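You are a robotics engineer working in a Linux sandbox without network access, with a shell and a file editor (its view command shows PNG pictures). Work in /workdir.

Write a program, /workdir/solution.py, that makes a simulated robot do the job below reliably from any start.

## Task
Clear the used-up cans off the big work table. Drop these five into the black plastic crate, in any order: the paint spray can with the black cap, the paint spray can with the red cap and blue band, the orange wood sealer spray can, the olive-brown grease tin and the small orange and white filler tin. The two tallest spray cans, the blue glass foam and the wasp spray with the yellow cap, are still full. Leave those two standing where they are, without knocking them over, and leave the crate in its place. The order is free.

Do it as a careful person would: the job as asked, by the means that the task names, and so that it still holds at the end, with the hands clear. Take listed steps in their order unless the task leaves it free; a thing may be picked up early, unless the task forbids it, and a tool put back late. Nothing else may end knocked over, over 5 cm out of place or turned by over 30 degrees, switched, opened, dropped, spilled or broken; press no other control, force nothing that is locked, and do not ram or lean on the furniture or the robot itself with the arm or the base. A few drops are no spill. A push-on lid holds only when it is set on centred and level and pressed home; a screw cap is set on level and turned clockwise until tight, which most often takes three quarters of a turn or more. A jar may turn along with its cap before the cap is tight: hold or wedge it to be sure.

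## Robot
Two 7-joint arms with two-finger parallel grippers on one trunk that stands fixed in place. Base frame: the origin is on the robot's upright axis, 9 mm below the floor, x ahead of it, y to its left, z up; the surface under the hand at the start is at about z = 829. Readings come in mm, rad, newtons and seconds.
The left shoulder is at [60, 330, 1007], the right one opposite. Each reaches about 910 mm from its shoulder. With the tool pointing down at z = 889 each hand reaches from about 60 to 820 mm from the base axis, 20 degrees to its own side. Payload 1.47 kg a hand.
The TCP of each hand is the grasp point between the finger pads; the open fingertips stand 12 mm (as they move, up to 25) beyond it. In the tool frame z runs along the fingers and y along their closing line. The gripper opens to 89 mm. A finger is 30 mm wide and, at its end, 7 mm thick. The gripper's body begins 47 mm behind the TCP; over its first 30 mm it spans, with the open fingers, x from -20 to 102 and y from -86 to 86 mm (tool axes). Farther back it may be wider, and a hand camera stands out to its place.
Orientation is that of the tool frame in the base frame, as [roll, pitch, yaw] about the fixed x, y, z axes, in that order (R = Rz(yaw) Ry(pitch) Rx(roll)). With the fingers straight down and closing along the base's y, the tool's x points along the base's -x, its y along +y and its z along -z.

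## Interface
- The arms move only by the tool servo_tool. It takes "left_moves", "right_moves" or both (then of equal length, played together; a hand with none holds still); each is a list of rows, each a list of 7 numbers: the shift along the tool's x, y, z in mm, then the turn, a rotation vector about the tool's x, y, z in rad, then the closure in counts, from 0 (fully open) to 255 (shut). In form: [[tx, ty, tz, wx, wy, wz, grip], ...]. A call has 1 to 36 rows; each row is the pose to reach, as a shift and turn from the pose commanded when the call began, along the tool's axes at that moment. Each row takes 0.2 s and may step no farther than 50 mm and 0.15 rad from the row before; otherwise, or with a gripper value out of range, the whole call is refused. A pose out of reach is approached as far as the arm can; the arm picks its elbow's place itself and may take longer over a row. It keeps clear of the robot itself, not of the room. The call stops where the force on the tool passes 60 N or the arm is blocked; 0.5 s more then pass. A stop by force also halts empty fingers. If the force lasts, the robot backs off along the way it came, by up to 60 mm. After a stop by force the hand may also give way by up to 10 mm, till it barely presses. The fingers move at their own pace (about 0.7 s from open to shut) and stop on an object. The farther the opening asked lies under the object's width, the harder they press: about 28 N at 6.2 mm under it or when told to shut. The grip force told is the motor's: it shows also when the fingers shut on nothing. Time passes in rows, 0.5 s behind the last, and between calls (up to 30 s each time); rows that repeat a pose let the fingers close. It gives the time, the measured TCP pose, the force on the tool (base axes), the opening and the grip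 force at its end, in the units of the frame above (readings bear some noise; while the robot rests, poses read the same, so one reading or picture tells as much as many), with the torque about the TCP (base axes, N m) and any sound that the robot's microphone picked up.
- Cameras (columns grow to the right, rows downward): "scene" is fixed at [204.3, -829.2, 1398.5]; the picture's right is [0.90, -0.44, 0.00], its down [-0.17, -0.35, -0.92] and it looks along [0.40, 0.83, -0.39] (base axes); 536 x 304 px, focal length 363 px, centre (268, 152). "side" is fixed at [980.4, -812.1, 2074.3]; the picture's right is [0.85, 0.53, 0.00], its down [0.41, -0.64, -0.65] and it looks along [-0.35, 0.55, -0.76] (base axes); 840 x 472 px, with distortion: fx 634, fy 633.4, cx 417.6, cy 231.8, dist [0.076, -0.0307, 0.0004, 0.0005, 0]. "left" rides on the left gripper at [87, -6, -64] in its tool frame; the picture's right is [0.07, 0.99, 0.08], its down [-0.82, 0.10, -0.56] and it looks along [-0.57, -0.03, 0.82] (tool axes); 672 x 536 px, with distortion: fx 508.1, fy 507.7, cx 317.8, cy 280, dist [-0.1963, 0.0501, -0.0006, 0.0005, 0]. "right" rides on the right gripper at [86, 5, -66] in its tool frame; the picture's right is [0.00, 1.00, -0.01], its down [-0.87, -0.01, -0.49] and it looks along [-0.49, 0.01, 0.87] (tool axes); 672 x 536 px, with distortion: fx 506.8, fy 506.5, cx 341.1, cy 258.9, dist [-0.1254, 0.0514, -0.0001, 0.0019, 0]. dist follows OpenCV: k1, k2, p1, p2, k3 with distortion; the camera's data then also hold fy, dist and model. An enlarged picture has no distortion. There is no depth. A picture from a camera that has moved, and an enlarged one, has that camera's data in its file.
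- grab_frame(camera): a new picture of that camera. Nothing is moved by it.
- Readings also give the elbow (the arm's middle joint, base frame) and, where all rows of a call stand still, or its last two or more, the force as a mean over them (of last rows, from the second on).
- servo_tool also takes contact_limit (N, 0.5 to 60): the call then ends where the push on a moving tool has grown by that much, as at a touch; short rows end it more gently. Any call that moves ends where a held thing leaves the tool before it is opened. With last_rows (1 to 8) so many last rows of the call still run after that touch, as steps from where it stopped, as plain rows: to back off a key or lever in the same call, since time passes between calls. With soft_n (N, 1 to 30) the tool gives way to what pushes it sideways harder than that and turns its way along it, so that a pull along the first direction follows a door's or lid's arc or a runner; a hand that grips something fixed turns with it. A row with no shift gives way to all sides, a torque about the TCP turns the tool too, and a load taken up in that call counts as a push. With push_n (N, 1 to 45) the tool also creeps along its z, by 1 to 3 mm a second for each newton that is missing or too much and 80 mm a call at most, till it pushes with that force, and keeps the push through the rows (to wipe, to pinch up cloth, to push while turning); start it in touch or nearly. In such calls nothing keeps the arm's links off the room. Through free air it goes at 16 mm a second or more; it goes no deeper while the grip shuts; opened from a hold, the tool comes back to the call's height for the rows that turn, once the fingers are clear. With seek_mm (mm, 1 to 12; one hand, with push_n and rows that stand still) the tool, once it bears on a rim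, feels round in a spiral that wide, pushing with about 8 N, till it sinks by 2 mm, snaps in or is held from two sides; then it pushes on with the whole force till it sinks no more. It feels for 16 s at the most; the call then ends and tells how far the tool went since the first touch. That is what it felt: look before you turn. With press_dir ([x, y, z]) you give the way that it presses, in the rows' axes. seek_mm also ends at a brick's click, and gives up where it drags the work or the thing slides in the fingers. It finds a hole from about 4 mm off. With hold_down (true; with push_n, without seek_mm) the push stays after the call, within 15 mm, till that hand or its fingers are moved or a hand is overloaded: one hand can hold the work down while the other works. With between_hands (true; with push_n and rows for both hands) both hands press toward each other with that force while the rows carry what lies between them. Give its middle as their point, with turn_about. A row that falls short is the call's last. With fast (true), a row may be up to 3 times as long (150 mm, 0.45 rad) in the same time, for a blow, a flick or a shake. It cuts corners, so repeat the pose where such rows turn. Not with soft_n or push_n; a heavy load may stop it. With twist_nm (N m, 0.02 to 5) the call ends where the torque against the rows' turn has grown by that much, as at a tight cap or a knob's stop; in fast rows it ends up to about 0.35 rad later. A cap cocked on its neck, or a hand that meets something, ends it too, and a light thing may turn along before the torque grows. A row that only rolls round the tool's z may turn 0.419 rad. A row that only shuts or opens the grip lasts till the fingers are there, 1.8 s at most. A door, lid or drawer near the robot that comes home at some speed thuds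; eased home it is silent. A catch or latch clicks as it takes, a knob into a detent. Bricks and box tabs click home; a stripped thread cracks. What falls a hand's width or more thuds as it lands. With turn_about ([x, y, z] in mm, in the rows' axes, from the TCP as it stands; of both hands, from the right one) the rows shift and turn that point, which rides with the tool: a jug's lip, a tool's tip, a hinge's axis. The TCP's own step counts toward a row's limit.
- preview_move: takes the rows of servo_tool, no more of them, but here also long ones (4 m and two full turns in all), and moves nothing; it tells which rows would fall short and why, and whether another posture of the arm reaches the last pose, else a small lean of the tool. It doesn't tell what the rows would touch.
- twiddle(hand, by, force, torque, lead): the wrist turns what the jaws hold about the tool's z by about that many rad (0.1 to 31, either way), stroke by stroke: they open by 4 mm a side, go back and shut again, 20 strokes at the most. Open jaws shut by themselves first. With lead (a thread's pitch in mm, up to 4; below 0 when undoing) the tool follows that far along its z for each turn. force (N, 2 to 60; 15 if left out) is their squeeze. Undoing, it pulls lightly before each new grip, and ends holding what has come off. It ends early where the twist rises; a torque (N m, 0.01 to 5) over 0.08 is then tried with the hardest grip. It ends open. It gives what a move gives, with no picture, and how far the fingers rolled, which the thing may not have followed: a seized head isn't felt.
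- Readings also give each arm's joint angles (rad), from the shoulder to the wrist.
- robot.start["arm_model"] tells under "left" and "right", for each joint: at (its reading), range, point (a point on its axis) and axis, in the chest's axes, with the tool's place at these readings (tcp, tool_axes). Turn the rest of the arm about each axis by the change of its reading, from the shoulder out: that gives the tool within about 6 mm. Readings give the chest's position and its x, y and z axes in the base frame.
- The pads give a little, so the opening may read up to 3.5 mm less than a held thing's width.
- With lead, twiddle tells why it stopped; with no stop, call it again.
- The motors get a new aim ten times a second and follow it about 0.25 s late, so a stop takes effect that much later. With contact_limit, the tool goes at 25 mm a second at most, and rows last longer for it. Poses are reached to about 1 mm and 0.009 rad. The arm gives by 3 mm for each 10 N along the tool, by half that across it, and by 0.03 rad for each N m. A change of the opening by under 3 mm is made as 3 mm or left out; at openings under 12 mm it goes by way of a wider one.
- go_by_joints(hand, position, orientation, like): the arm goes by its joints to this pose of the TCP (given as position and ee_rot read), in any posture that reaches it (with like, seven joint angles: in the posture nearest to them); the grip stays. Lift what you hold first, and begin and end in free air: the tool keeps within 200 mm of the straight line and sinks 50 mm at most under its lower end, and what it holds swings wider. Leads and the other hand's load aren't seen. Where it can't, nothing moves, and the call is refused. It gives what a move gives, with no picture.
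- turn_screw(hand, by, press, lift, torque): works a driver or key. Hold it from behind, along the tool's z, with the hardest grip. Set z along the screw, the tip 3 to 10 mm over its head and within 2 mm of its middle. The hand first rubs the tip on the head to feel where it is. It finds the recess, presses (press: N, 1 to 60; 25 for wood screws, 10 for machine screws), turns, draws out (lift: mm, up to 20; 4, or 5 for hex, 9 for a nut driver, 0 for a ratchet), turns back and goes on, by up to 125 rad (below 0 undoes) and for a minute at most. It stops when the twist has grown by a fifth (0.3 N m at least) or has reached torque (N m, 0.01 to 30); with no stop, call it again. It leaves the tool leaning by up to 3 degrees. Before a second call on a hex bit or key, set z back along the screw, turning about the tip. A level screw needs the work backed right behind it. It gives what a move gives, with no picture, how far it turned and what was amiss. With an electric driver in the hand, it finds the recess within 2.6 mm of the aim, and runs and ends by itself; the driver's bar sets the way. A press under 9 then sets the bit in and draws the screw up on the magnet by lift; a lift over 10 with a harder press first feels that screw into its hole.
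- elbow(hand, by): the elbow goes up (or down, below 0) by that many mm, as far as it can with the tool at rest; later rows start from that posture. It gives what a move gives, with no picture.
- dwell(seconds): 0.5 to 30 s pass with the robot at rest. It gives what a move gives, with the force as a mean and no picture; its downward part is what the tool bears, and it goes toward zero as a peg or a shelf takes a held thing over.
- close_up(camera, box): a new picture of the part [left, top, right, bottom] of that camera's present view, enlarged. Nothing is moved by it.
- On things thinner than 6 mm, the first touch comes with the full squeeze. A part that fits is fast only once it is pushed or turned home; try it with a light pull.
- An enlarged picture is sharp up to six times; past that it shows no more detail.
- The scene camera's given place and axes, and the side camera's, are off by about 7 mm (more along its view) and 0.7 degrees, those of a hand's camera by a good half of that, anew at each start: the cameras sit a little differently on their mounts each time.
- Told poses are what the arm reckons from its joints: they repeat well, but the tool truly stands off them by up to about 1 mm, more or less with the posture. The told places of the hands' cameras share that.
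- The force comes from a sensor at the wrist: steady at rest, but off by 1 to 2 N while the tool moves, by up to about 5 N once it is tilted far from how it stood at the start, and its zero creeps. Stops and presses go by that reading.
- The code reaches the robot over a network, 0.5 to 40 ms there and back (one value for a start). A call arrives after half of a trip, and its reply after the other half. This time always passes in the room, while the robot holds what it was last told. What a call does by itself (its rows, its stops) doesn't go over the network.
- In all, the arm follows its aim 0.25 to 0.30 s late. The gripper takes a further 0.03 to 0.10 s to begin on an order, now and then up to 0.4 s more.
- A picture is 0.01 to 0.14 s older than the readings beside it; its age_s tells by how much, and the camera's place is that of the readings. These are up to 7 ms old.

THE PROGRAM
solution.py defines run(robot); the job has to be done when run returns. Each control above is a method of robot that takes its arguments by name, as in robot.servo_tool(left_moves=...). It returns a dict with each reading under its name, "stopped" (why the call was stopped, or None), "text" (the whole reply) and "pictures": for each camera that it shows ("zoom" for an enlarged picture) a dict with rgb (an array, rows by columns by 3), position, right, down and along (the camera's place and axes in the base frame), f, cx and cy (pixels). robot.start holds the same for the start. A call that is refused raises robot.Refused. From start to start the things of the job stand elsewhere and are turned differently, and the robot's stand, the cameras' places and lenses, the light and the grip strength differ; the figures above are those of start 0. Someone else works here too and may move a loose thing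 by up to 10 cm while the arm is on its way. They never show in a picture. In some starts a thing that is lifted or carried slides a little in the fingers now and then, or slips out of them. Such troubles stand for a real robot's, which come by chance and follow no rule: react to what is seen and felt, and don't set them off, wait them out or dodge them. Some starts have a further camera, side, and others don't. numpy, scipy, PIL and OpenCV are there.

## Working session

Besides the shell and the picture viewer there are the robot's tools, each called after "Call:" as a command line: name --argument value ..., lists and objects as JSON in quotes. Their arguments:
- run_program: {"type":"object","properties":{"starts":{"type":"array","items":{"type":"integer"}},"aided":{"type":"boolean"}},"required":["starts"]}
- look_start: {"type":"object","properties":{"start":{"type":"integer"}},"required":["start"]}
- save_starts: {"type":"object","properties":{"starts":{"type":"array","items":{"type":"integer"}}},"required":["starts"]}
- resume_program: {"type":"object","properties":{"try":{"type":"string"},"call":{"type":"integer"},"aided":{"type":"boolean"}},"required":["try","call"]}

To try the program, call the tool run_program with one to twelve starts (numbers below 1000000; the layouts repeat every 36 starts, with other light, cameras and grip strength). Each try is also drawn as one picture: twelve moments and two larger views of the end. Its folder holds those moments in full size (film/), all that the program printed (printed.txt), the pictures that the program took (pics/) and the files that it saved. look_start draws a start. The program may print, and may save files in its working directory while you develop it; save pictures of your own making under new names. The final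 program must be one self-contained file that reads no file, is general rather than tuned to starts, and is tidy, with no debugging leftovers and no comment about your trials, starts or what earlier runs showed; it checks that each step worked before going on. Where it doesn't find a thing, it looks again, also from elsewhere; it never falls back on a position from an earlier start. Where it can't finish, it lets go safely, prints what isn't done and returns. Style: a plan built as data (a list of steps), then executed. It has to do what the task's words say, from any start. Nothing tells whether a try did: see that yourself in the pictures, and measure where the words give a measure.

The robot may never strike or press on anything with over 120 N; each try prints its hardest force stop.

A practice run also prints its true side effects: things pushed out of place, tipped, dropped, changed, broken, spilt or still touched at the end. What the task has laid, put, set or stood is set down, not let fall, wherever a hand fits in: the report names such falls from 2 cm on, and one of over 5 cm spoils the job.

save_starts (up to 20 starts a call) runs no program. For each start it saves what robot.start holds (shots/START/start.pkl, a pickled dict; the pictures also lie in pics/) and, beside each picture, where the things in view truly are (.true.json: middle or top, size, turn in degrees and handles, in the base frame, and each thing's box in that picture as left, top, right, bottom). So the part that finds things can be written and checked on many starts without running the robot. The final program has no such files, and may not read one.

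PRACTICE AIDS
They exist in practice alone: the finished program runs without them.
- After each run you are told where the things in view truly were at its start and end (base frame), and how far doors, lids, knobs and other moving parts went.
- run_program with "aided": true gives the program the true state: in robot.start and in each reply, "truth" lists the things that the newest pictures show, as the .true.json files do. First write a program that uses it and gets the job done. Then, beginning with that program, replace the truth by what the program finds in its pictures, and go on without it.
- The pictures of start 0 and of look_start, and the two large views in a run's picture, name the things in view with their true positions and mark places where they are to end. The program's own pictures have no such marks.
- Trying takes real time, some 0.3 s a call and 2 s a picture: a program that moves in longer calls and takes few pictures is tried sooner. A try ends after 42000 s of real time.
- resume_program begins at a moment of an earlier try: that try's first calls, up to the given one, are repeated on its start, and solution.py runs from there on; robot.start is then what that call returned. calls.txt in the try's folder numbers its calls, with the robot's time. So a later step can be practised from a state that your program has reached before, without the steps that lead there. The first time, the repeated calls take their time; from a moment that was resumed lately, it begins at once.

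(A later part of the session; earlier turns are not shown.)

View /workdir/dev/v.png

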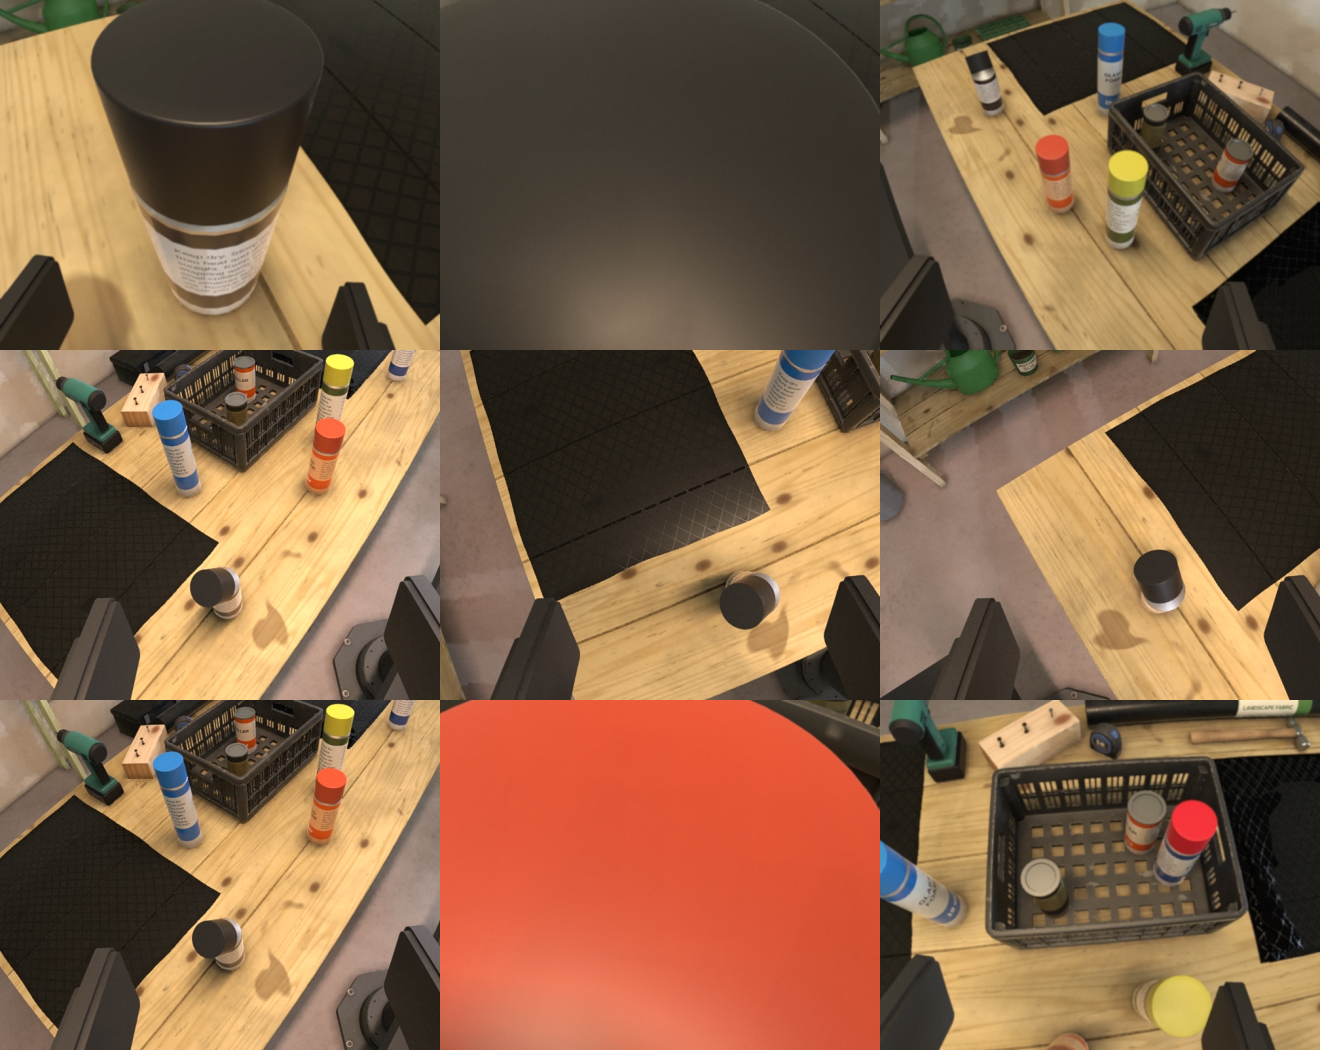

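```bash
cd /workdir; cat src/1_things.py src/2_arm.py
```

```text
"""Clear the five used-up cans off the work table into the crate.

The hand cameras measure the table, the crate and all seven cans. For each
used-up can a transfer is planned as a list of steps that keeps hand, arm and
load clear of everything else, and is then executed with a check at each step.
Lengths are in mm and angles in rad, in the base frame unless noted.
"""
import contextlib
import itertools
from collections import Counter
from dataclasses import dataclass, field, replace
from typing import NamedTuple

import cv2
import numpy as np
from scipy.optimize import least_squares
from scipy.spatial.transform import Rotation

UP = np.array([0.0, 0.0, 1.0])
HANDS = {"left": 1.0, "right": -1.0}
deg = np.radians


def norm(v):
    return np.sqrt(np.einsum("...i,...i->...", v, v))


def unit(v):
    return v / np.maximum(norm(v), 1e-9)[..., None]


def level(angle):
    """The level unit vector with this heading."""
    return np.stack([np.cos(angle), np.sin(angle), np.zeros_like(angle)], -1)


def heading(v):
    return np.arctan2(v[..., 1], v[..., 0])


def grid(*axes):
    """Every combination of the given values, one to a row."""
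    return np.stack(np.meshgrid(*axes, indexing="ij"), -1).reshape(-1, len(axes))


def corner_distance(a, b):
    """Signed distance to the region where both a and b are negative."""
    return np.hypot(np.maximum(a, 0), np.maximum(b, 0)) + np.minimum(np.maximum(a, b), 0)


# ---------------------------------------------------------------- the things

class Colour(NamedTuple):
    """Brightness, red over green and green over blue, as logarithms against the table's wood.

    `mean` holds for upright faces; `upward` is added for faces that look up.
    """
    mean: tuple
    spread: tuple
    upward: tuple = (0.45, 0.0, 0.0)


WHITE = Colour((-0.03, -0.11, -0.24), (0.42, 0.09, 0.12))
CREAM = Colour((0.02, -0.04, -0.17), (0.38, 0.12, 0.13))
METAL = Colour((-0.48, -0.03, -0.12), (0.45, 0.09, 0.12), upward=(0.65, -0.10, -0.12))
BLACK = Colour((-1.05, -0.06, -0.19), (0.42, 0.09, 0.14))
RED = Colour((-0.72, 0.90, -0.28), (0.35, 0.33, 0.30))
CORAL = Colour((-0.65, 0.58, -0.02), (0.35, 0.22, 0.28))
ORANGE = Colour((-0.55, 0.56, 0.22), (0.40, 0.22, 0.40))
PEACH = Colour((-0.15, 0.10, -0.03), (0.30, 0.09, 0.15))
OLIVE = Colour((-0.60, -0.01, 0.06), (0.32, 0.07, 0.13))
NAVY = Colour((-0.52, -0.27, -0.57), (0.38, 0.22, 0.21))
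BLUE = Colour((-0.52, -0.75, -0.70), (0.35, 0.28, 0.22))
YELLOW = Colour((-0.25, -0.12, 0.52), (0.35, 0.09, 0.27))
GREEN = Colour((-0.70, -0.12, 0.12), (0.35, 0.10, 0.18))
SHADED_WOOD = Colour((-0.75, 0.00, 0.00), (0.35, 0.08, 0.12))


@dataclass(frozen=True)
class Kind:
    """Nominal shape and colours of a can; the true size is measured as a scale of it."""
    radius: float
    height: float
    cap: float
    top: Colour
    band: Colour
    label: Colour
    used_up: bool = True

    @property
    def stripes(self):
        """Rings of one colour round the can, as (from height, to height, colour)."""
        body = self.height - self.cap
        upper = (body + 1, self.height, self.top) if self.cap else (0.88 * body, 0.97 * body, self.band)
        return [(0.17 * body, 0.385 * body, self.band), (0.385 * body, 0.88 * body, self.label), upper]


KINDS = {
    "glass foam can": Kind(32.5, 271, 49, BLUE, NAVY, WHITE, used_up=False),
    "wasp spray can": Kind(32.5, 266, 49, YELLOW, GREEN, WHITE, used_up=False),
    "wood sealer can": Kind(32.5, 205, 49, CORAL, ORANGE, PEACH),
    "red paint can": Kind(32.5, 210, 49, RED, NAVY, WHITE),
    "filler tin": Kind(31, 130, 0, METAL, ORANGE, CREAM),
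    "black paint can": Kind(32.5, 190, 49, BLACK, BLACK, WHITE),
    "grease tin": Kind(28, 150, 0, METAL, BLACK, OLIVE),
}
USED_UP = [name for name, kind in KINDS.items() if kind.used_up]


@dataclass
class Can:
    name: str
    foot: np.ndarray
    axis: np.ndarray
    scale: float

    @property
    def radius(self):
        return KINDS[self.name].radius * self.scale

    @property
    def height(self):
        return KINDS[self.name].height * self.scale

    @property
    def cap(self):
        return KINDS[self.name].cap * self.scale

    @property
    def top(self):
        return self.foot + self.axis * self.height

    @property
    def middle(self):
        return self.foot + self.axis * self.height / 2

    @property
    def balance(self):
        return self.middle - self.axis * self.cap / 6

    @property
    def upright(self):
        return self.axis[2] > 0.98

    def distance(self, points):
        offset = points - self.middle
        along = offset @ self.axis
        across = np.sqrt(np.maximum(norm(offset) ** 2 - along ** 2, 0))
        return corner_distance(across - self.radius, np.abs(along) - self.height / 2)

    def ring(self, count):
        """Unit vectors all round the axis."""
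        side = unit(np.cross(self.axis, np.eye(3)[np.argmin(np.abs(self.axis))]))
        return level(np.arange(count) * 2 * np.pi / count)[:, :2] @ [side, np.cross(self.axis, side)]

    def slices(self):
        """The can as convex pieces, each given by its corners."""
        rings = np.linspace(self.foot, self.top, 7)[:, None] + (self.radius + 2) * self.ring(14)
        return list(np.concatenate([rings[:-1], rings[1:]], 1))


@dataclass
class Crate:
    foot: np.ndarray
    yaw: float
    scale: float

    name = "crate"
    SIZE = np.array([400.0, 300.0, 170.0])
    WALL, FLOOR, POST = 14.0, 11.0, 18.0

    @property
    def half(self):
        return self.SIZE[:2] * self.scale / 2

    @property
    def rim(self):
        return self.foot[2] + self.SIZE[2] * self.scale

    @property
    def floor(self):
        return self.foot[2] + self.FLOOR

    @property
    def axes(self):
        return level(np.array([self.yaw, self.yaw + np.pi / 2]))

    def beyond(self, points):
        """How far points lie outside the outline, along and across the crate."""
        return np.abs((points - self.foot) @ self.axes.T) - self.half

    def outside(self, points):
        beyond = self.beyond(points)
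        return corner_distance(beyond[..., 0], beyond[..., 1])

    def distance(self, points):
        """Distance to the walls and corner posts."""
        wall = np.abs(self.outside(points) + self.WALL / 2) - self.WALL / 2
        post = norm(self.beyond(points) + 25) - self.POST
        return corner_distance(np.minimum(wall, post), points[..., 2] - self.rim)

    def slices(self):
        """The walls as convex pieces, each given by its corners."""
        signs = np.array([(1, 1), (1, -1), (-1, -1), (-1, 1), (1, 1)])
        corners = self.foot + (signs[:, None] * [self.half, self.half - self.WALL]) @ self.axes
        step = (self.rim - self.foot[2]) / 6 * UP
        return [np.concatenate([*corners[i:i + 2], *corners[i:i + 2] + step]) + k * step
                for i in range(4) for k in range(6)]

    def holds(self, can):
        return self.outside(can.middle) < -self.WALL and can.middle[2] < self.rim


@dataclass
class World:
    table: float = None
    crate: Crate = None
    cans: dict = field(default_factory=dict)
    scales: dict = field(default_factory=dict)
    dropped_in: dict = field(default_factory=dict)

    def enter(self, thing):
        self.scales[thing.name] = thing.scale
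        if thing.name == Crate.name:
            self.crate = thing
        else:
            self.cans[thing.name] = thing

    def forget(self, name):
        if name == Crate.name:
            self.crate = None
        else:
            self.cans.pop(name, None)

    def missing(self):
        return [Crate.name] * (self.crate is None) + [name for name in KINDS if name not in self.cans]

    def things(self, without=None):
        """All that has been found, but for the thing named."""
        return [thing for thing in (self.crate, *self.cans.values()) if thing and thing.name != without]

    def distance(self, points, without=None):
        return np.min([thing.distance(points) for thing in self.things(without)], axis=0)

    def presumed(self):
        """This world, with cans that can't be made out standing where they were dropped."""
        return replace(self, cans={**self.dropped_in, **self.cans})

    def left_over(self):
        return [name for name in USED_UP
                if name not in self.cans or not self.crate.holds(self.cans[name])]


# ------------------------------------------------------------------ the arms

def tool_axes(azimuth, tilt):
    """Tool axes leaning from straight down toward a heading, the camera on top."""
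    azimuth, tilt = np.broadcast_arrays(np.asarray(azimuth, float), np.asarray(tilt, float))
    return axes_about(UP, level(azimuth), tilt)


def axes_about(axis, toward, tilt):
    """Tool axes leaning from against `axis` toward a direction square to it.

    With a tilt below zero the hand leans likewise, but is turned half round.
    """
    c, s = np.cos(tilt)[..., None], np.sin(tilt)[..., None]
    toward = np.where(s < 0, -toward, toward)
    x, z = c * toward + s * axis, s * toward - c * axis
    return np.stack([x, np.cross(z, x), z], -1)


def down_across(axis, roll):
    """The direction square to a lying axis that is rolled so far from straight down."""
    side = unit(np.cross(axis, UP))
    return np.cos(roll)[..., None] * np.cross(axis, side) + np.sin(roll)[..., None] * side


def beads(start, end, radius, count):
    """A row of spheres, each as (x, y, z, radius)."""
    return [(*point, radius) for point in np.linspace(start, end, count)]


def hand_spheres():
    """The hand as spheres in the tool frame, with the fingers open and on a can."""
    half = []
    for x in (-10, 10):
        half += beads((x, 50.5, 7), (x, 50.5, -28), 7, 4) + beads((x, 38, 15), (x, 44, 12), 7, 2)
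    half += beads((0, 62, -42), (0, 77, -67), 10, 3) + beads((0, 70, -55), (0, 62, -76), 10, 2)
    for z, back, front in ((-56, -12, 17), (-80, -19, 21), (-105, -25, 25), (-135, -29, 29)):
        half += beads((back, 14, z), (back, 43, z), 11, 2) + beads((front, 14, z), (front, 43, z), 11, 2)
        half += [(0, 43, z, 11)]
    half += beads((-50, 13, -87), (-50, 13, -109), 10, 2) + [(0, 45, -168, 16)]
    camera = beads((50, 0, -110), (72, 0, -95), 12, 2) + [(97, 0, -78, 26)]
    return np.array(half + [(x, -y, z, r) for x, y, z, r in half] + camera)


HAND_SPHERES = hand_spheres()
COARSE_HAND = np.array([(0, 0, -125, 62), (0, 35, -55, 55), (0, -35, -55, 55), (85, 0, -85, 40),
                        (0, 45, -5, 30), (0, -45, -5, 30)], float)
# Spheres carried by each joint of the right arm, from the shoulder, with all joints at zero.
# The left arm is its mirror image.
LINK_SPHERES = {
    1: beads((0, 50, 20), (0, 40, 130), 52, 2) + beads((0, 0, 150), (0, 0, 200), 56, 2),
    2: beads((20, 0, 250), (52, 0, 293), 56, 2),
    3: beads((52, -50, 293), (-15, -45, 365), 54, 3) + beads((-25, 0, 365), (-25, 0, 490), 52, 4),
    4: [(-25, -15, 525, 48)] + beads((-25, -58, 565), (-25, -62, 640), 48, 3),
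    5: beads((-25, -30, 635), (-25, 12, 635), 52, 2) + [(-63, 5, 632, 50)]
    + beads((-101, 0, 622), (-101, 0, 680), 51, 3) + [(-101, 0, 715, 44)],
}
WRIST_BEHIND, WRIST_OFFSET, WRIST_REACH = 247.0, 76.0, 632.0


class Arm:
    """Kinematics and shape of one arm, for many postures at once."""

    def __init__(self, start, hand):
        model = start["arm_model"][hand]
        chest, origin = np.array(start["chest axes"]).T, np.array(start["chest position"])
        self.hand = hand
        self.at, self.range = np.array(model["at"]), np.array(model["range"])
        self.points = np.array(model["point"]) @ chest.T + origin
        self.axes = unit(np.array(model["axis"]) @ chest.T)
        self.skew = np.cross(np.eye(3), self.axes[:, None])
        self.tcp = chest @ model["tcp"] + origin
        self.tool = Rotation.from_matrix(chest @ np.array(model["tool_axes"]).T).as_matrix()
        self.shoulder = self.points[0]
        turns, shifts = self.frames(np.zeros(7))
        mirror = [1, -HANDS[hand], 1]
        self.links = {j: (np.array(s)[:, :3] * mirror + self.shoulder - shifts[j]) @ turns[j]
                      for j, s in LINK_SPHERES.items()}
        self.radii = np.concatenate([np.array(s)[:, 3] for s in LINK_SPHERES.values()])

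    def frames(self, joints):
        turn, shift, turns, shifts = np.eye(3), np.zeros(3), [], []
        for j, (point, skew) in enumerate(zip(self.points, self.skew)):
            angle = (joints[..., j] - self.at[j])[..., None, None]
            pivot = turn @ point + shift
            turn = turn @ (np.eye(3) + np.sin(angle) * skew + (1 - np.cos(angle)) * (skew @ skew))
            shift = pivot - turn @ point
            turns.append(turn)
            shifts.append(shift)
        return turns, shifts

    def sphere_centres(self, joints):
        turns, shifts = self.frames(joints)
        return np.concatenate([centres @ np.swapaxes(turns[j], -1, -2) + shifts[j][..., None, :]
                               for j, centres in self.links.items()], -2)

    def wrist(self, positions, axes):
        """About where the wrist joint is at these tool poses, seen from the shoulder."""
        along = axes[..., 2]
        flange = positions - WRIST_BEHIND * along - self.shoulder
        return flange + WRIST_OFFSET * unit(np.cross(along, np.cross(along, flange + 400 * UP)))

    def within_reach(self, path):
        """The path, lowered wherever the arm would be stretched too far."""
        wrist = self.wrist(path.positions, path.axes)
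        room = np.sqrt(np.maximum(WRIST_REACH ** 2 - norm(wrist[..., :2]) ** 2, 0))
        return Path(path.positions - np.maximum(wrist[..., 2] - room, 0)[..., None] * UP, path.axes)

    def tool_pose(self, joints):
        turns, shifts = self.frames(joints)
        return turns[6] @ self.tcp + shifts[6], turns[6] @ self.tool

    def step_toward(self, joints, position, axes):
        """One least-motion step toward the poses, and the error before it."""
        turns, shifts = self.frames(joints)
        tcp, tool = turns[6] @ self.tcp + shifts[6], turns[6] @ self.tool
        twist = 0.5 * np.cross(tool, axes, axis=-2).sum(-1)
        error = np.concatenate([(position - tcp) / 300, twist], -1)
        spins = np.stack([turn @ axis for turn, axis in zip(turns, self.axes)], -2)
        pivots = np.stack([t @ p + s for t, p, s in zip(turns, self.points, shifts)], -2)
        columns = np.concatenate([np.cross(spins, tcp[..., None, :] - pivots) / 300, spins], -1)
        gram = np.swapaxes(columns, -1, -2) @ columns + 5e-4 * np.eye(6)
        step = (columns @ np.linalg.solve(gram, error[..., None]))[..., 0]
        return joints + np.clip(step, -0.3, 0.3), norm(error)

    def follow(self, joints, path):
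        """Postures along a batch of paths, and which paths the arm can follow."""
        joints = np.broadcast_to(joints, (len(path.positions), 7))
        postures, able = [], np.ones(len(joints), bool)
        for k in range(path.positions.shape[1]):
            before = joints
            for _ in range(3):
                joints, error = self.step_toward(joints, path.positions[:, k], path.axes[:, k])
            slack = np.minimum(joints - self.range[:, 0], self.range[:, 1] - joints).min(-1)
            able &= (error < 0.005) & (slack > 0.12) & (np.abs(joints - before).max(-1) < 0.45)
            postures.append(joints)
        return np.stack(postures, 1), able


@dataclass
class Path:
    """Tool poses in a row; leading dimensions hold a batch of such paths."""
    positions: np.ndarray
    axes: np.ndarray

    @staticmethod
    def between(start, end, count):
        """Straight paths between poses, each given as (positions, axes)."""
        (p0, r0), (p1, r1) = start, end
        p0, p1 = np.broadcast_arrays(p0, p1)
        r0 = np.broadcast_to(r0, p0.shape + (3,))
        share = np.linspace(0, 1, count + 1)[1:, None]
        turn = Rotation.from_matrix((np.swapaxes(r0, -1, -2) @ r1).reshape(-1, 3, 3)).as_rotvec()
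        turns = Rotation.from_rotvec((turn[:, None] * share).reshape(-1, 3)).as_matrix()
        return Path(p0[..., None, :] + share * (p1 - p0)[..., None, :],
                    r0[..., None, :, :] @ turns.reshape(p0.shape[:-1] + (count, 3, 3)))

    def __add__(self, other):
        return Path(np.concatenate([self.positions, other.positions], -2),
                    np.concatenate([self.axes, other.axes], -3))

    def __getitem__(self, index):
        return Path(self.positions[index], self.axes[index])

    @property
    def end(self):
        return self.positions[..., -1, :], self.axes[..., -1, :, :]

    def shifted(self, shift):
        return Path(self.positions + shift, self.axes)

    def carry(self, points):
        """Where points of the tool frame are at each pose."""
        return points @ np.swapaxes(self.axes, -1, -2) + self.positions[..., None, :]
```

```bash
cd /workdir; cat src/3_a_views.py src/3_b_find.py
```

```text
# ------------------------------------------------------------------- pictures

class View:
    """A hand camera's picture without distortion, and where it was taken from.

    Colours are logarithms relative to the table's wood, which takes out the
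    exposure and the colour cast. `mount` is the camera's error on its bracket
    (shift and turn), shared by all views of that camera.
    """

    SIZE, FOCAL = np.array([760, 608]), 510.0

    def __init__(self, picture, mount, robot_spheres):
        self.mount = mount
        self.told_position = np.array(picture["position"], float)
        self.told_axes = np.array([picture[name] for name in ("right", "down", "along")], float).T
        lens = np.array([[picture["f"], 0, picture["cx"] - 0.5],
                         [0, picture.get("fy", picture["f"]), picture["cy"] - 0.5], [0, 0, 1]])
        ideal = np.array([[self.FOCAL, 0, self.SIZE[0] / 2], [0, self.FOCAL, self.SIZE[1] / 2], [0, 0, 1]])
        maps = cv2.initUndistortRectifyMap(lens, np.array(picture.get("dist", np.zeros(5)), float), None,
                                           ideal, self.SIZE.tolist(), cv2.CV_32FC1)
        raw = np.asarray(picture["rgb"], np.float32)
        rgb = cv2.remap(raw, *maps, cv2.INTER_LINEAR, borderMode=cv2.BORDER_REPLICATE)
        self.place()
        self.clear = self.without_robot(cv2.remap(np.ones(raw.shape[:2], np.uint8), *maps, cv2.INTER_NEAREST),
                                        robot_spheres)
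        red, green, blue = cv2.split(np.log(cv2.GaussianBlur(rgb, (0, 0), 0.8) + 12))
        colours = cv2.merge([(red + green + blue) / 3, red - green, green - blue])
        wood = self.clear & (green > 4.2) & (np.abs(colours[..., 1:] - (0.2, 0.4)) < 0.25).all(-1)
        self.colours = colours - np.median(colours[wood if wood.sum() > 2000 else self.clear], axis=0)

    def place(self):
        self.position = self.told_position + self.told_axes @ self.mount[:3]
        self.axes = self.told_axes @ cv2.Rodrigues(self.mount[3:])[0]

    def without_robot(self, frame, spheres):
        local = (spheres[:, :3] - self.position) @ self.axes
        for pixel, point, radius in zip(self.project(spheres[:, :3]), local, spheres[:, 3]):
            if point[2] > max(radius, 0.5 * norm(point)):
                cv2.circle(frame, pixel.astype(int).tolist(), int(self.FOCAL * radius / point[2]), 0, -1)
        return cv2.erode(frame, np.ones((7, 7), np.uint8), borderValue=0) > 0

    def project(self, points):
        local = (points - self.position) @ self.axes
        return local[..., :2] * (self.FOCAL / np.maximum(local[..., 2:], 1e-3)) + self.SIZE / 2

    def on_level(self, pixels, height):
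        """Where the rays through pixels meet a level plane."""
        rays = np.c_[(pixels - self.SIZE / 2) / self.FOCAL, np.ones(len(pixels))] @ self.axes.T
        return self.position + rays * (height - self.position[2]) / np.minimum(rays[:, 2:], -1e-3)

    def frames(self, points, margin):
        """Which points lie in the picture, or less than the margin (mm) outside it."""
        local = (points - self.position) @ self.axes
        return (np.abs(local[:, :2]) < local[:, 2:] * self.SIZE / 2 / self.FOCAL + margin).all(-1)

    def at(self, image, points):
        index = np.clip(self.project(points) + 0.5, 0, self.SIZE - 1).astype(int)
        return image[index[..., 1], index[..., 0]]

    def cover(self, things):
        """For each pixel, the height below which its ray is hidden."""
        cover = np.zeros(self.clear.shape, np.float32)
        for piece in sorted((p for thing in things for p in thing.slices()), key=lambda p: p[:, 2].max()):
            if ((piece - self.position) @ self.axes[:, 2]).min() > 10:
                outline = cv2.convexHull(self.project(piece).round().astype(np.int32))
                cv2.fillConvexPoly(cover, outline, float(piece[:, 2].max()))
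        return np.where(self.clear, cover, np.inf)

    def wood_marks(self):
        """Pixels and descriptors of knots and grain on the table."""
        wood = self.clear & (np.abs(cv2.blur(self.colours, (15, 15))) < (0.55, 0.1, 0.14)).all(-1)
        grey = np.clip(128 + 400 * (self.colours - cv2.blur(self.colours, (41, 41)))[..., 0], 0, 255)
        marks, descriptors = cv2.SIFT_create(contrastThreshold=0.02).detectAndCompute(
            grey.astype(np.uint8), cv2.erode(wood.astype(np.uint8), np.ones((11, 11), np.uint8)))
        return np.array([mark.pt for mark in marks]).reshape(-1, 2), descriptors


MOUNT_SPREAD = np.r_[[4.0] * 3, [deg(0.4)] * 3]


def measure_table(views, mounts):
    """The table's height from marks seen in several views, or None; also corrects the mounts."""
    marks = [(view, *view.wood_marks()) for view in views]
    pairs = []
    for (a, pixels_a, ones), (b, pixels_b, others) in itertools.combinations(marks, 2):
        if min(len(pixels_a), len(pixels_b)) > 10 and norm(a.position - b.position) > 60:
            index = [(m.queryIdx, m.trainIdx) for m, n in cv2.BFMatcher().knnMatch(ones, others, k=2)
                     if m.distance < 0.8 * n.distance]
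            i, j = np.array(index, int).reshape(-1, 2).T
            pairs.append((a, pixels_a[i], b, pixels_b[j]))
    if not pairs:
        return None

    def gaps(height):
        return np.concatenate([a.on_level(p, height) - b.on_level(q, height) for a, p, b, q in pairs])[:, :2]

    def misfit(values, agree):
        for mount, error in zip(mounts, values[1:].reshape(-1, 6)):
            mount[:] = error * MOUNT_SPREAD
        for view in views:
            view.place()
        return np.r_[gaps(values[0])[agree].ravel(), values[1:]]

    values = np.zeros(1 + 6 * len(mounts))
    values[0] = max(np.arange(700, 950, 5.0), key=lambda height: (norm(gaps(height)) < 12).sum())
    for tolerance in (25, 6, 3):
        agree = norm(gaps(values[0])) < tolerance
        values = least_squares(misfit, values, args=(agree,), loss="soft_l1", f_scale=tolerance / 3).x
        misfit(values, agree)
    return values[0] if agree.sum() > 60 else None
# ------------------------------------------------- finding things in pictures

CONTRAST = (0.2, 0.12, 0.12)


class Probes:
    """Points on a thing's surface that should show given colours, for a batch of poses.

    Each part is (points, surface normals, weights, colour, tangents). Where there are
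    tangents, the points lie on an edge that has the colour on its left.
    """

    def __init__(self, parts):
        points, normals, weights, colours, tangents = zip(*parts)

        def joined(arrays):
            return np.concatenate([np.broadcast_to(a, p.shape) for a, p in zip(arrays, points)], 1)

        self.points, self.tangents, self.weights = joined(points), joined(tangents), np.hstack(weights)
        means, self.spreads, upward = np.repeat(colours, [p.shape[1] for p in points], 0).swapaxes(0, 1)
        self.means = means + joined(normals)[..., 2:] * upward

    def likeness(self, colours):
        return 1 / (1 + (norm((colours - self.means) / self.spreads) / 1.8) ** 4)

    def fits(self, view, slack):
        """How well each probe fits; with a slack (mm), as an edge that may be so far off."""
        if not slack:
            return self.likeness(view.at(view.colours, self.points))
        rays = view.position - self.points
        inward = unit(np.cross(rays, self.tangents)) * np.maximum(slack, 1.8 * norm(rays) / view.FOCAL)[..., None]
        inner, outer = view.at(view.colours, self.points + inward), view.at(view.colours, self.points - inward)
        contrast = norm((inner - outer) / CONTRAST) ** 2
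        return self.likeness(inner) * (1 - 0.8 / (1 + contrast))


def facing(normals, points, eye):
    """How squarely the eye sees a surface, from 0 to 1."""
    return np.clip(2.5 * (normals * unit(eye - points)).sum(-1) - 0.5, 0, 1)


class CanModel:
    """Poses of a can: x and y of its middle, the height it rests at, tilt, heading, scale."""

    STANDING_STEPS = np.array([1, 1, 0, 0, 0, 0.004])
    FALLEN_STEPS = np.array([1, 1, 0.5, 0.008, 0.015, 0])

    def __init__(self, name):
        self.name, self.kind = name, KINDS[name]
        self.extent = self.kind.height / 2

    def frame(self, poses):
        tilt, scale = poses[..., 3:4], poses[..., 5:]
        axis = np.sin(tilt) * level(poses[..., 4]) + np.cos(tilt) * UP
        rise = self.extent * np.abs(np.cos(tilt)) + self.kind.radius * np.abs(np.sin(tilt))
        return poses[..., :3] + scale * (rise * UP - self.extent * axis), axis, scale

    def thing(self, pose):
        foot, axis, _ = self.frame(pose)
        return Can(self.name, foot, axis, pose[5])

    @staticmethod
    def pose(can):
        tilt = np.arccos(np.clip(can.axis[2], -1, 1))
        rest = min(can.foot[2], can.top[2]) - can.radius * np.sin(tilt)
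        return np.r_[can.middle[:2], rest, tilt, heading(can.axis), can.scale]

    def clear_of(self, poses, things):
        """Which poses don't put the can deep inside other things."""
        foot, axis, scale = self.frame(poses[:, None])
        core = foot + scale * axis * np.linspace(30, self.kind.height - 30, 4)[:, None]
        return np.min([thing.distance(core) for thing in things], axis=(0, 2)) > 15

    def probes(self, poses, eye, edges):
        foot, axis, scale = self.frame(poses[:, None])
        side = unit(np.cross(axis, eye - foot))
        front = np.cross(side, axis)

        def around(heights, angles, radius=self.kind.radius):
            spokes = np.cos(angles)[..., None] * front + np.sin(angles)[..., None] * side
            return foot + scale * (np.array(heights)[..., None] * axis + radius * spokes), spokes

        if not edges:
            lid, _ = around(self.kind.height, [0], radius=0)
            parts = [(lid, axis, facing(axis, lid, eye), self.kind.top, 0)]
            for low, high, colour in self.kind.stripes:
                points, spokes = around((low + high) / 2, [0])
                parts.append((points, spokes, facing(spokes, points, eye), colour, 0))
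            return Probes(parts)
        lid, spokes = around(self.kind.height, deg(np.arange(0, 360, 24)))
        parts = [(lid, axis, facing(axis, lid, eye), self.kind.top, np.cross(axis, spokes))]
        outline = np.arccos(np.minimum(scale[..., 0] * self.kind.radius / norm(np.cross(axis, eye - foot)), 1))
        signs = np.repeat([1, -1], 3)
        for low, high, colour in self.kind.stripes:
            points, spokes = around(np.repeat([low, high], 3), deg([-45, 0, 45] * 2))
            weights = facing(spokes, points, eye)
            parts.append((points, spokes, weights, colour, np.cross(axis, spokes) * signs[:, None]))
            if min(low, high - low) > 40:
                points, spokes = around(low + (high - low) * np.array([0.25, 0.45, 0.65] * 2), outline * signs)
                parts.append((points, spokes + 0.3 * front, weights[:, [1, 1, 4] * 2], colour, axis * signs[:, None]))
        return Probes(parts)


class CrateModel:
    """Poses of the crate: x, y and z of its foot, yaw, scale. It is known by its rim and floor holes."""

    STEPS = np.array([1, 1, 0, 0.006, 0.005])
    PITCH, HOLE = np.array([42.3, 47.6]), 13.0
    name, extent = Crate.name, 150.0

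    @staticmethod
    def thing(pose):
        return Crate(pose[:3], pose[3], pose[4])

    @staticmethod
    def pose(crate):
        return np.r_[crate.foot, crate.yaw, crate.scale]

    @staticmethod
    def clear_of(poses, _):
        return np.ones(len(poses), bool)

    def probes(self, poses, eye, edges):
        foot, axes, scale = poses[:, None, :3], level(poses[:, 3:4] + [0, np.pi / 2]), poses[:, None, 4:]
        offset = (eye - foot) / scale

        def on_floor(local, colour, tangents=0):
            at_rim = local + (offset @ axes.swapaxes(1, 2) - local) * Crate.SIZE[2] / offset[..., 2:]
            seen = (np.abs(at_rim) < Crate.SIZE[:2] / 2 - Crate.WALL).all(-1)
            return foot + scale * (local @ axes + (Crate.FLOOR - 3) * UP), UP, 1.0 * seen, colour, tangents

        if not edges:
            return Probes([on_floor(grid([-1.5, -0.5, 0.5, 1.5], [-1, 1]) * self.PITCH, SHADED_WOOD),
                           on_floor(grid([-1, 0, 1], [-0.5, 0.5]) * self.PITCH, BLACK)])
        holes, parts = grid(np.arange(8) - 3.5, np.arange(5) - 2) * self.PITCH, []
        for outward in np.array([(1, 0), (0, 1), (-1, 0), (0, -1)]):
            along = np.array([[-outward[1], outward[0]]])
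            wall = (outward + np.linspace(-0.8, 0.8, 15)[:, None] * along) * (Crate.SIZE[:2] / 2 - 1)
            rim = foot + scale * (wall @ axes + (Crate.SIZE[2] - 2) * UP)
            parts += [on_floor(holes + self.HOLE * outward, SHADED_WOOD, along @ axes),
                      (rim, UP / 2, np.ones(rim.shape[:2]), BLACK, along @ axes)]
        return Probes(parts)


def merit(fit, in_sight):
    """How far a pose can be believed."""
    return (fit - 0.2) * in_sight / (in_sight + 0.25)


class Search:
    """Scores the poses of one thing against pictures in which other things may hide it."""

    def __init__(self, name, views, world):
        self.model = CrateModel() if name == Crate.name else CanModel(name)
        self.others = world.things(without=name)
        self.views = [(view, view.cover(self.others)) for view in views]

    def tally(self, poses, slack):
        """For each pose, how well the probes fit and what share of them is in sight.

        Each probe is averaged over the pictures that show it. The mean over the probes is
        geometric, so that one part that fits can't make up for another that doesn't.
        """
        count = self.model.probes(poses[:1], self.views[0][0].position, slack > 0).weights.size
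        fitting, in_sight = np.zeros((2, len(poses), count), np.float32)
        for view, cover in self.views:
            near = np.flatnonzero(view.frames(poses[:, :3] + 60 * UP, self.model.extent))
            for first in range(0, len(near), 2000):
                batch = near[first:first + 2000]
                probes = self.model.probes(poses[batch], view.position, slack > 0)
                weights = probes.weights * (probes.points[..., 2] > view.at(cover, probes.points))
                fitting[batch] += weights * probes.fits(view, slack)
                in_sight[batch] += weights
        trust = in_sight / (in_sight + 0.5)
        logs = np.log(0.06 + 0.94 * fitting / (in_sight + 1e-6))
        return np.exp((trust * logs).sum(-1) / (trust.sum(-1) + 1e-6)), trust.mean(-1)

    def judge(self, thing, slack=2.5):
        fit, in_sight = self.tally(self.model.pose(thing)[None], slack)
        return fit[0], in_sight[0]

    def ranked(self, poses, slack):
        return poses[np.argsort(-merit(*self.tally(poses, slack)))]

    def climb(self, poses, steps, slacks):
        """Each pose moved to where it fits best, in steps that shrink with the slack."""
        random = np.random.default_rng(0)
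        for slack in slacks:
            trials = poses[:, None] + np.r_[[0 * steps], random.normal(size=(39, len(steps))) * steps * slack / 2]
            merits = merit(*self.tally(trials.reshape(-1, len(steps)), slack)).reshape(len(poses), -1)
            poses = np.take_along_axis(trials, np.argsort(-merits)[:, :3, None], 1).mean(1)
        return poses

    def refine(self, pose, steps):
        return self.model.thing(self.climb(pose[None], steps, (4, 3, 2, 2, 1.5, 1.5, 1, 1))[0])

    def best(self, poses, steps):
        """The thing at the pose that fits best out of many rough ones, and its merit."""
        poses = self.ranked(poses, 0)[:6000]
        poses = poses[np.argsort(~self.model.clear_of(poses, self.others), kind="stable")]
        poses, seeds = self.ranked(poses[:2000], 7), []
        while len(poses) and len(seeds) < 8:
            seeds.append(poses[0])
            poses = poses[(np.abs(poses - poses[0]) > 25 * steps).any(-1)]
        seeds = self.climb(np.array(seeds), steps, (7, 7, 7, 5, 5, 4, 3))
        merits = merit(*self.tally(seeds, 2.5)) - ~self.model.clear_of(seeds, self.others)
        thing = self.refine(seeds[np.argmax(merits)], steps)
        return thing, merit(*self.judge(thing)) if merits.max() > 0 else 0.0


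FAINT, LIKELY, CERTAIN = 0.15, 0.26, 0.36


def seek_crate(views, world):
    scale = world.scales.get(Crate.name, 0.98)
    poses = grid(np.arange(500, 1100, 12), np.arange(-500, 500, 12), [world.table],
                 deg(np.arange(0, 180, 7.5)), [scale])
    return Search(Crate.name, views, world).best(poses, CrateModel.STEPS)


def rough_poses(scales, world):
    """The ways a can may rest, the likeliest first: each as many rough poses and the steps to refine them by."""
    def spread(spacing, tilt, headings):
        poses = grid(np.arange(100, 1100, spacing), np.arange(-900, 900, spacing), [world.table],
                     [deg(tilt)], deg(headings), scales)
        inside = world.crate.outside(poses[:, :3]) < 0
        return poses[~inside], poses[inside] + (0, 0, Crate.FLOOR, 0, 0, 0)

    yield np.concatenate(spread(10, 0, [0])), CanModel.STANDING_STEPS
    yield spread(9, 90, np.arange(0, 360, 10))[1], CanModel.FALLEN_STEPS
    on_table, in_crate = spread(14, 90, np.arange(0, 360, 15))
    yield on_table, CanModel.FALLEN_STEPS
    propped = ((0, -60), (0, -40), (0, -20), (0, 20), (0, 40), (30, 0), (58, 0))
    yield np.concatenate([in_crate + (0, 0, lift, deg(slope), 0, 0) for lift, slope in propped]), CanModel.FALLEN_STEPS


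def seek_can(name, views, world):
    """The can wherever it stands, lies or leans, on the table or in the crate."""
    search, found = Search(name, views, world), []
    for poses, steps in rough_poses([world.scales[name]] if name in world.scales else [0.94, 1.04], world):
        found.append(search.best(poses, steps))
        if found[-1][1] > CERTAIN:
            break
    return max(found, key=lambda one: one[1])


def find_missing(views, world):
    """Enter every missing thing that the pictures show, the plainest first."""
    if world.crate is None:
        crate, belief = seek_crate(views, world)
        if belief < FAINT:
            return
        world.enter(crate)
    found = sorted((seek_can(name, views, world) for name in world.missing()), key=lambda found: -found[1])
    for rank, (can, belief) in enumerate(found):
        if rank and (belief < CERTAIN or world.distance(can.middle) < 15):
            can, belief = seek_can(can.name, views, world)
        expected = can.name in world.dropped_in and world.crate.holds(can)
        if belief > (FAINT if expected else LIKELY):
            world.enter(can)


def crate_moved(views, world):
    """Whether the crate fits clearly better elsewhere; what lies in it spoils the plain fit."""
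    search = Search(Crate.name, views, world)
    fit, in_sight = search.judge(world.crate)
    if fit > 0.5 or in_sight < 0.1:
        return False
    here = search.refine(CrateModel.pose(world.crate), CrateModel.STEPS)
    crate, belief = seek_crate(views, world)
    shift = norm(crate.foot - world.crate.foot) + 200 * abs(np.sin(crate.yaw - world.crate.yaw))
    return bool(15 < shift < 250 and belief > max(FAINT, merit(*search.judge(here)) + 0.04))


def displaced(views, world):
    """The names of the things whose places are in sight but don't show them."""
    names = []
    for can in world.cans.values():
        fit, in_sight = Search(can.name, views, world).judge(can, slack=4)
        if fit < np.interp(in_sight, [0.08, 0.4], [0, 0.46]):
            names.append(can.name)
    return names + [Crate.name] * crate_moved(views, world)


def measure_slide(view, can):
    """How far a spray can has slid down in the hand that took the picture.

    The camera sits right over the cap, whose far rim sinks in the picture as the can slides.
    A rim counts only if all of the lid on this side of it is plain.
    """
    depths = np.arange(400)
    away = unit(np.cross(can.axis, np.cross(can.top - view.position, can.axis)))
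    spokes = level(deg(np.arange(-24, 25, 8)))[:, :2] @ [away, np.cross(can.axis, away)]
    rims = can.top + can.radius * spokes[:, None] - depths[:, None] * can.axis
    steps = cv2.morphologyEx(cv2.blur(view.colours, (7, 7)), cv2.MORPH_GRADIENT, np.ones((9, 9), np.uint8))
    deepest = (view.at(view.clear & (norm(steps / CONTRAST) > 1.4), rims) * depths).max(-1)
    return float(np.median(deepest)) if deepest.max() < 95 else 0.0
```

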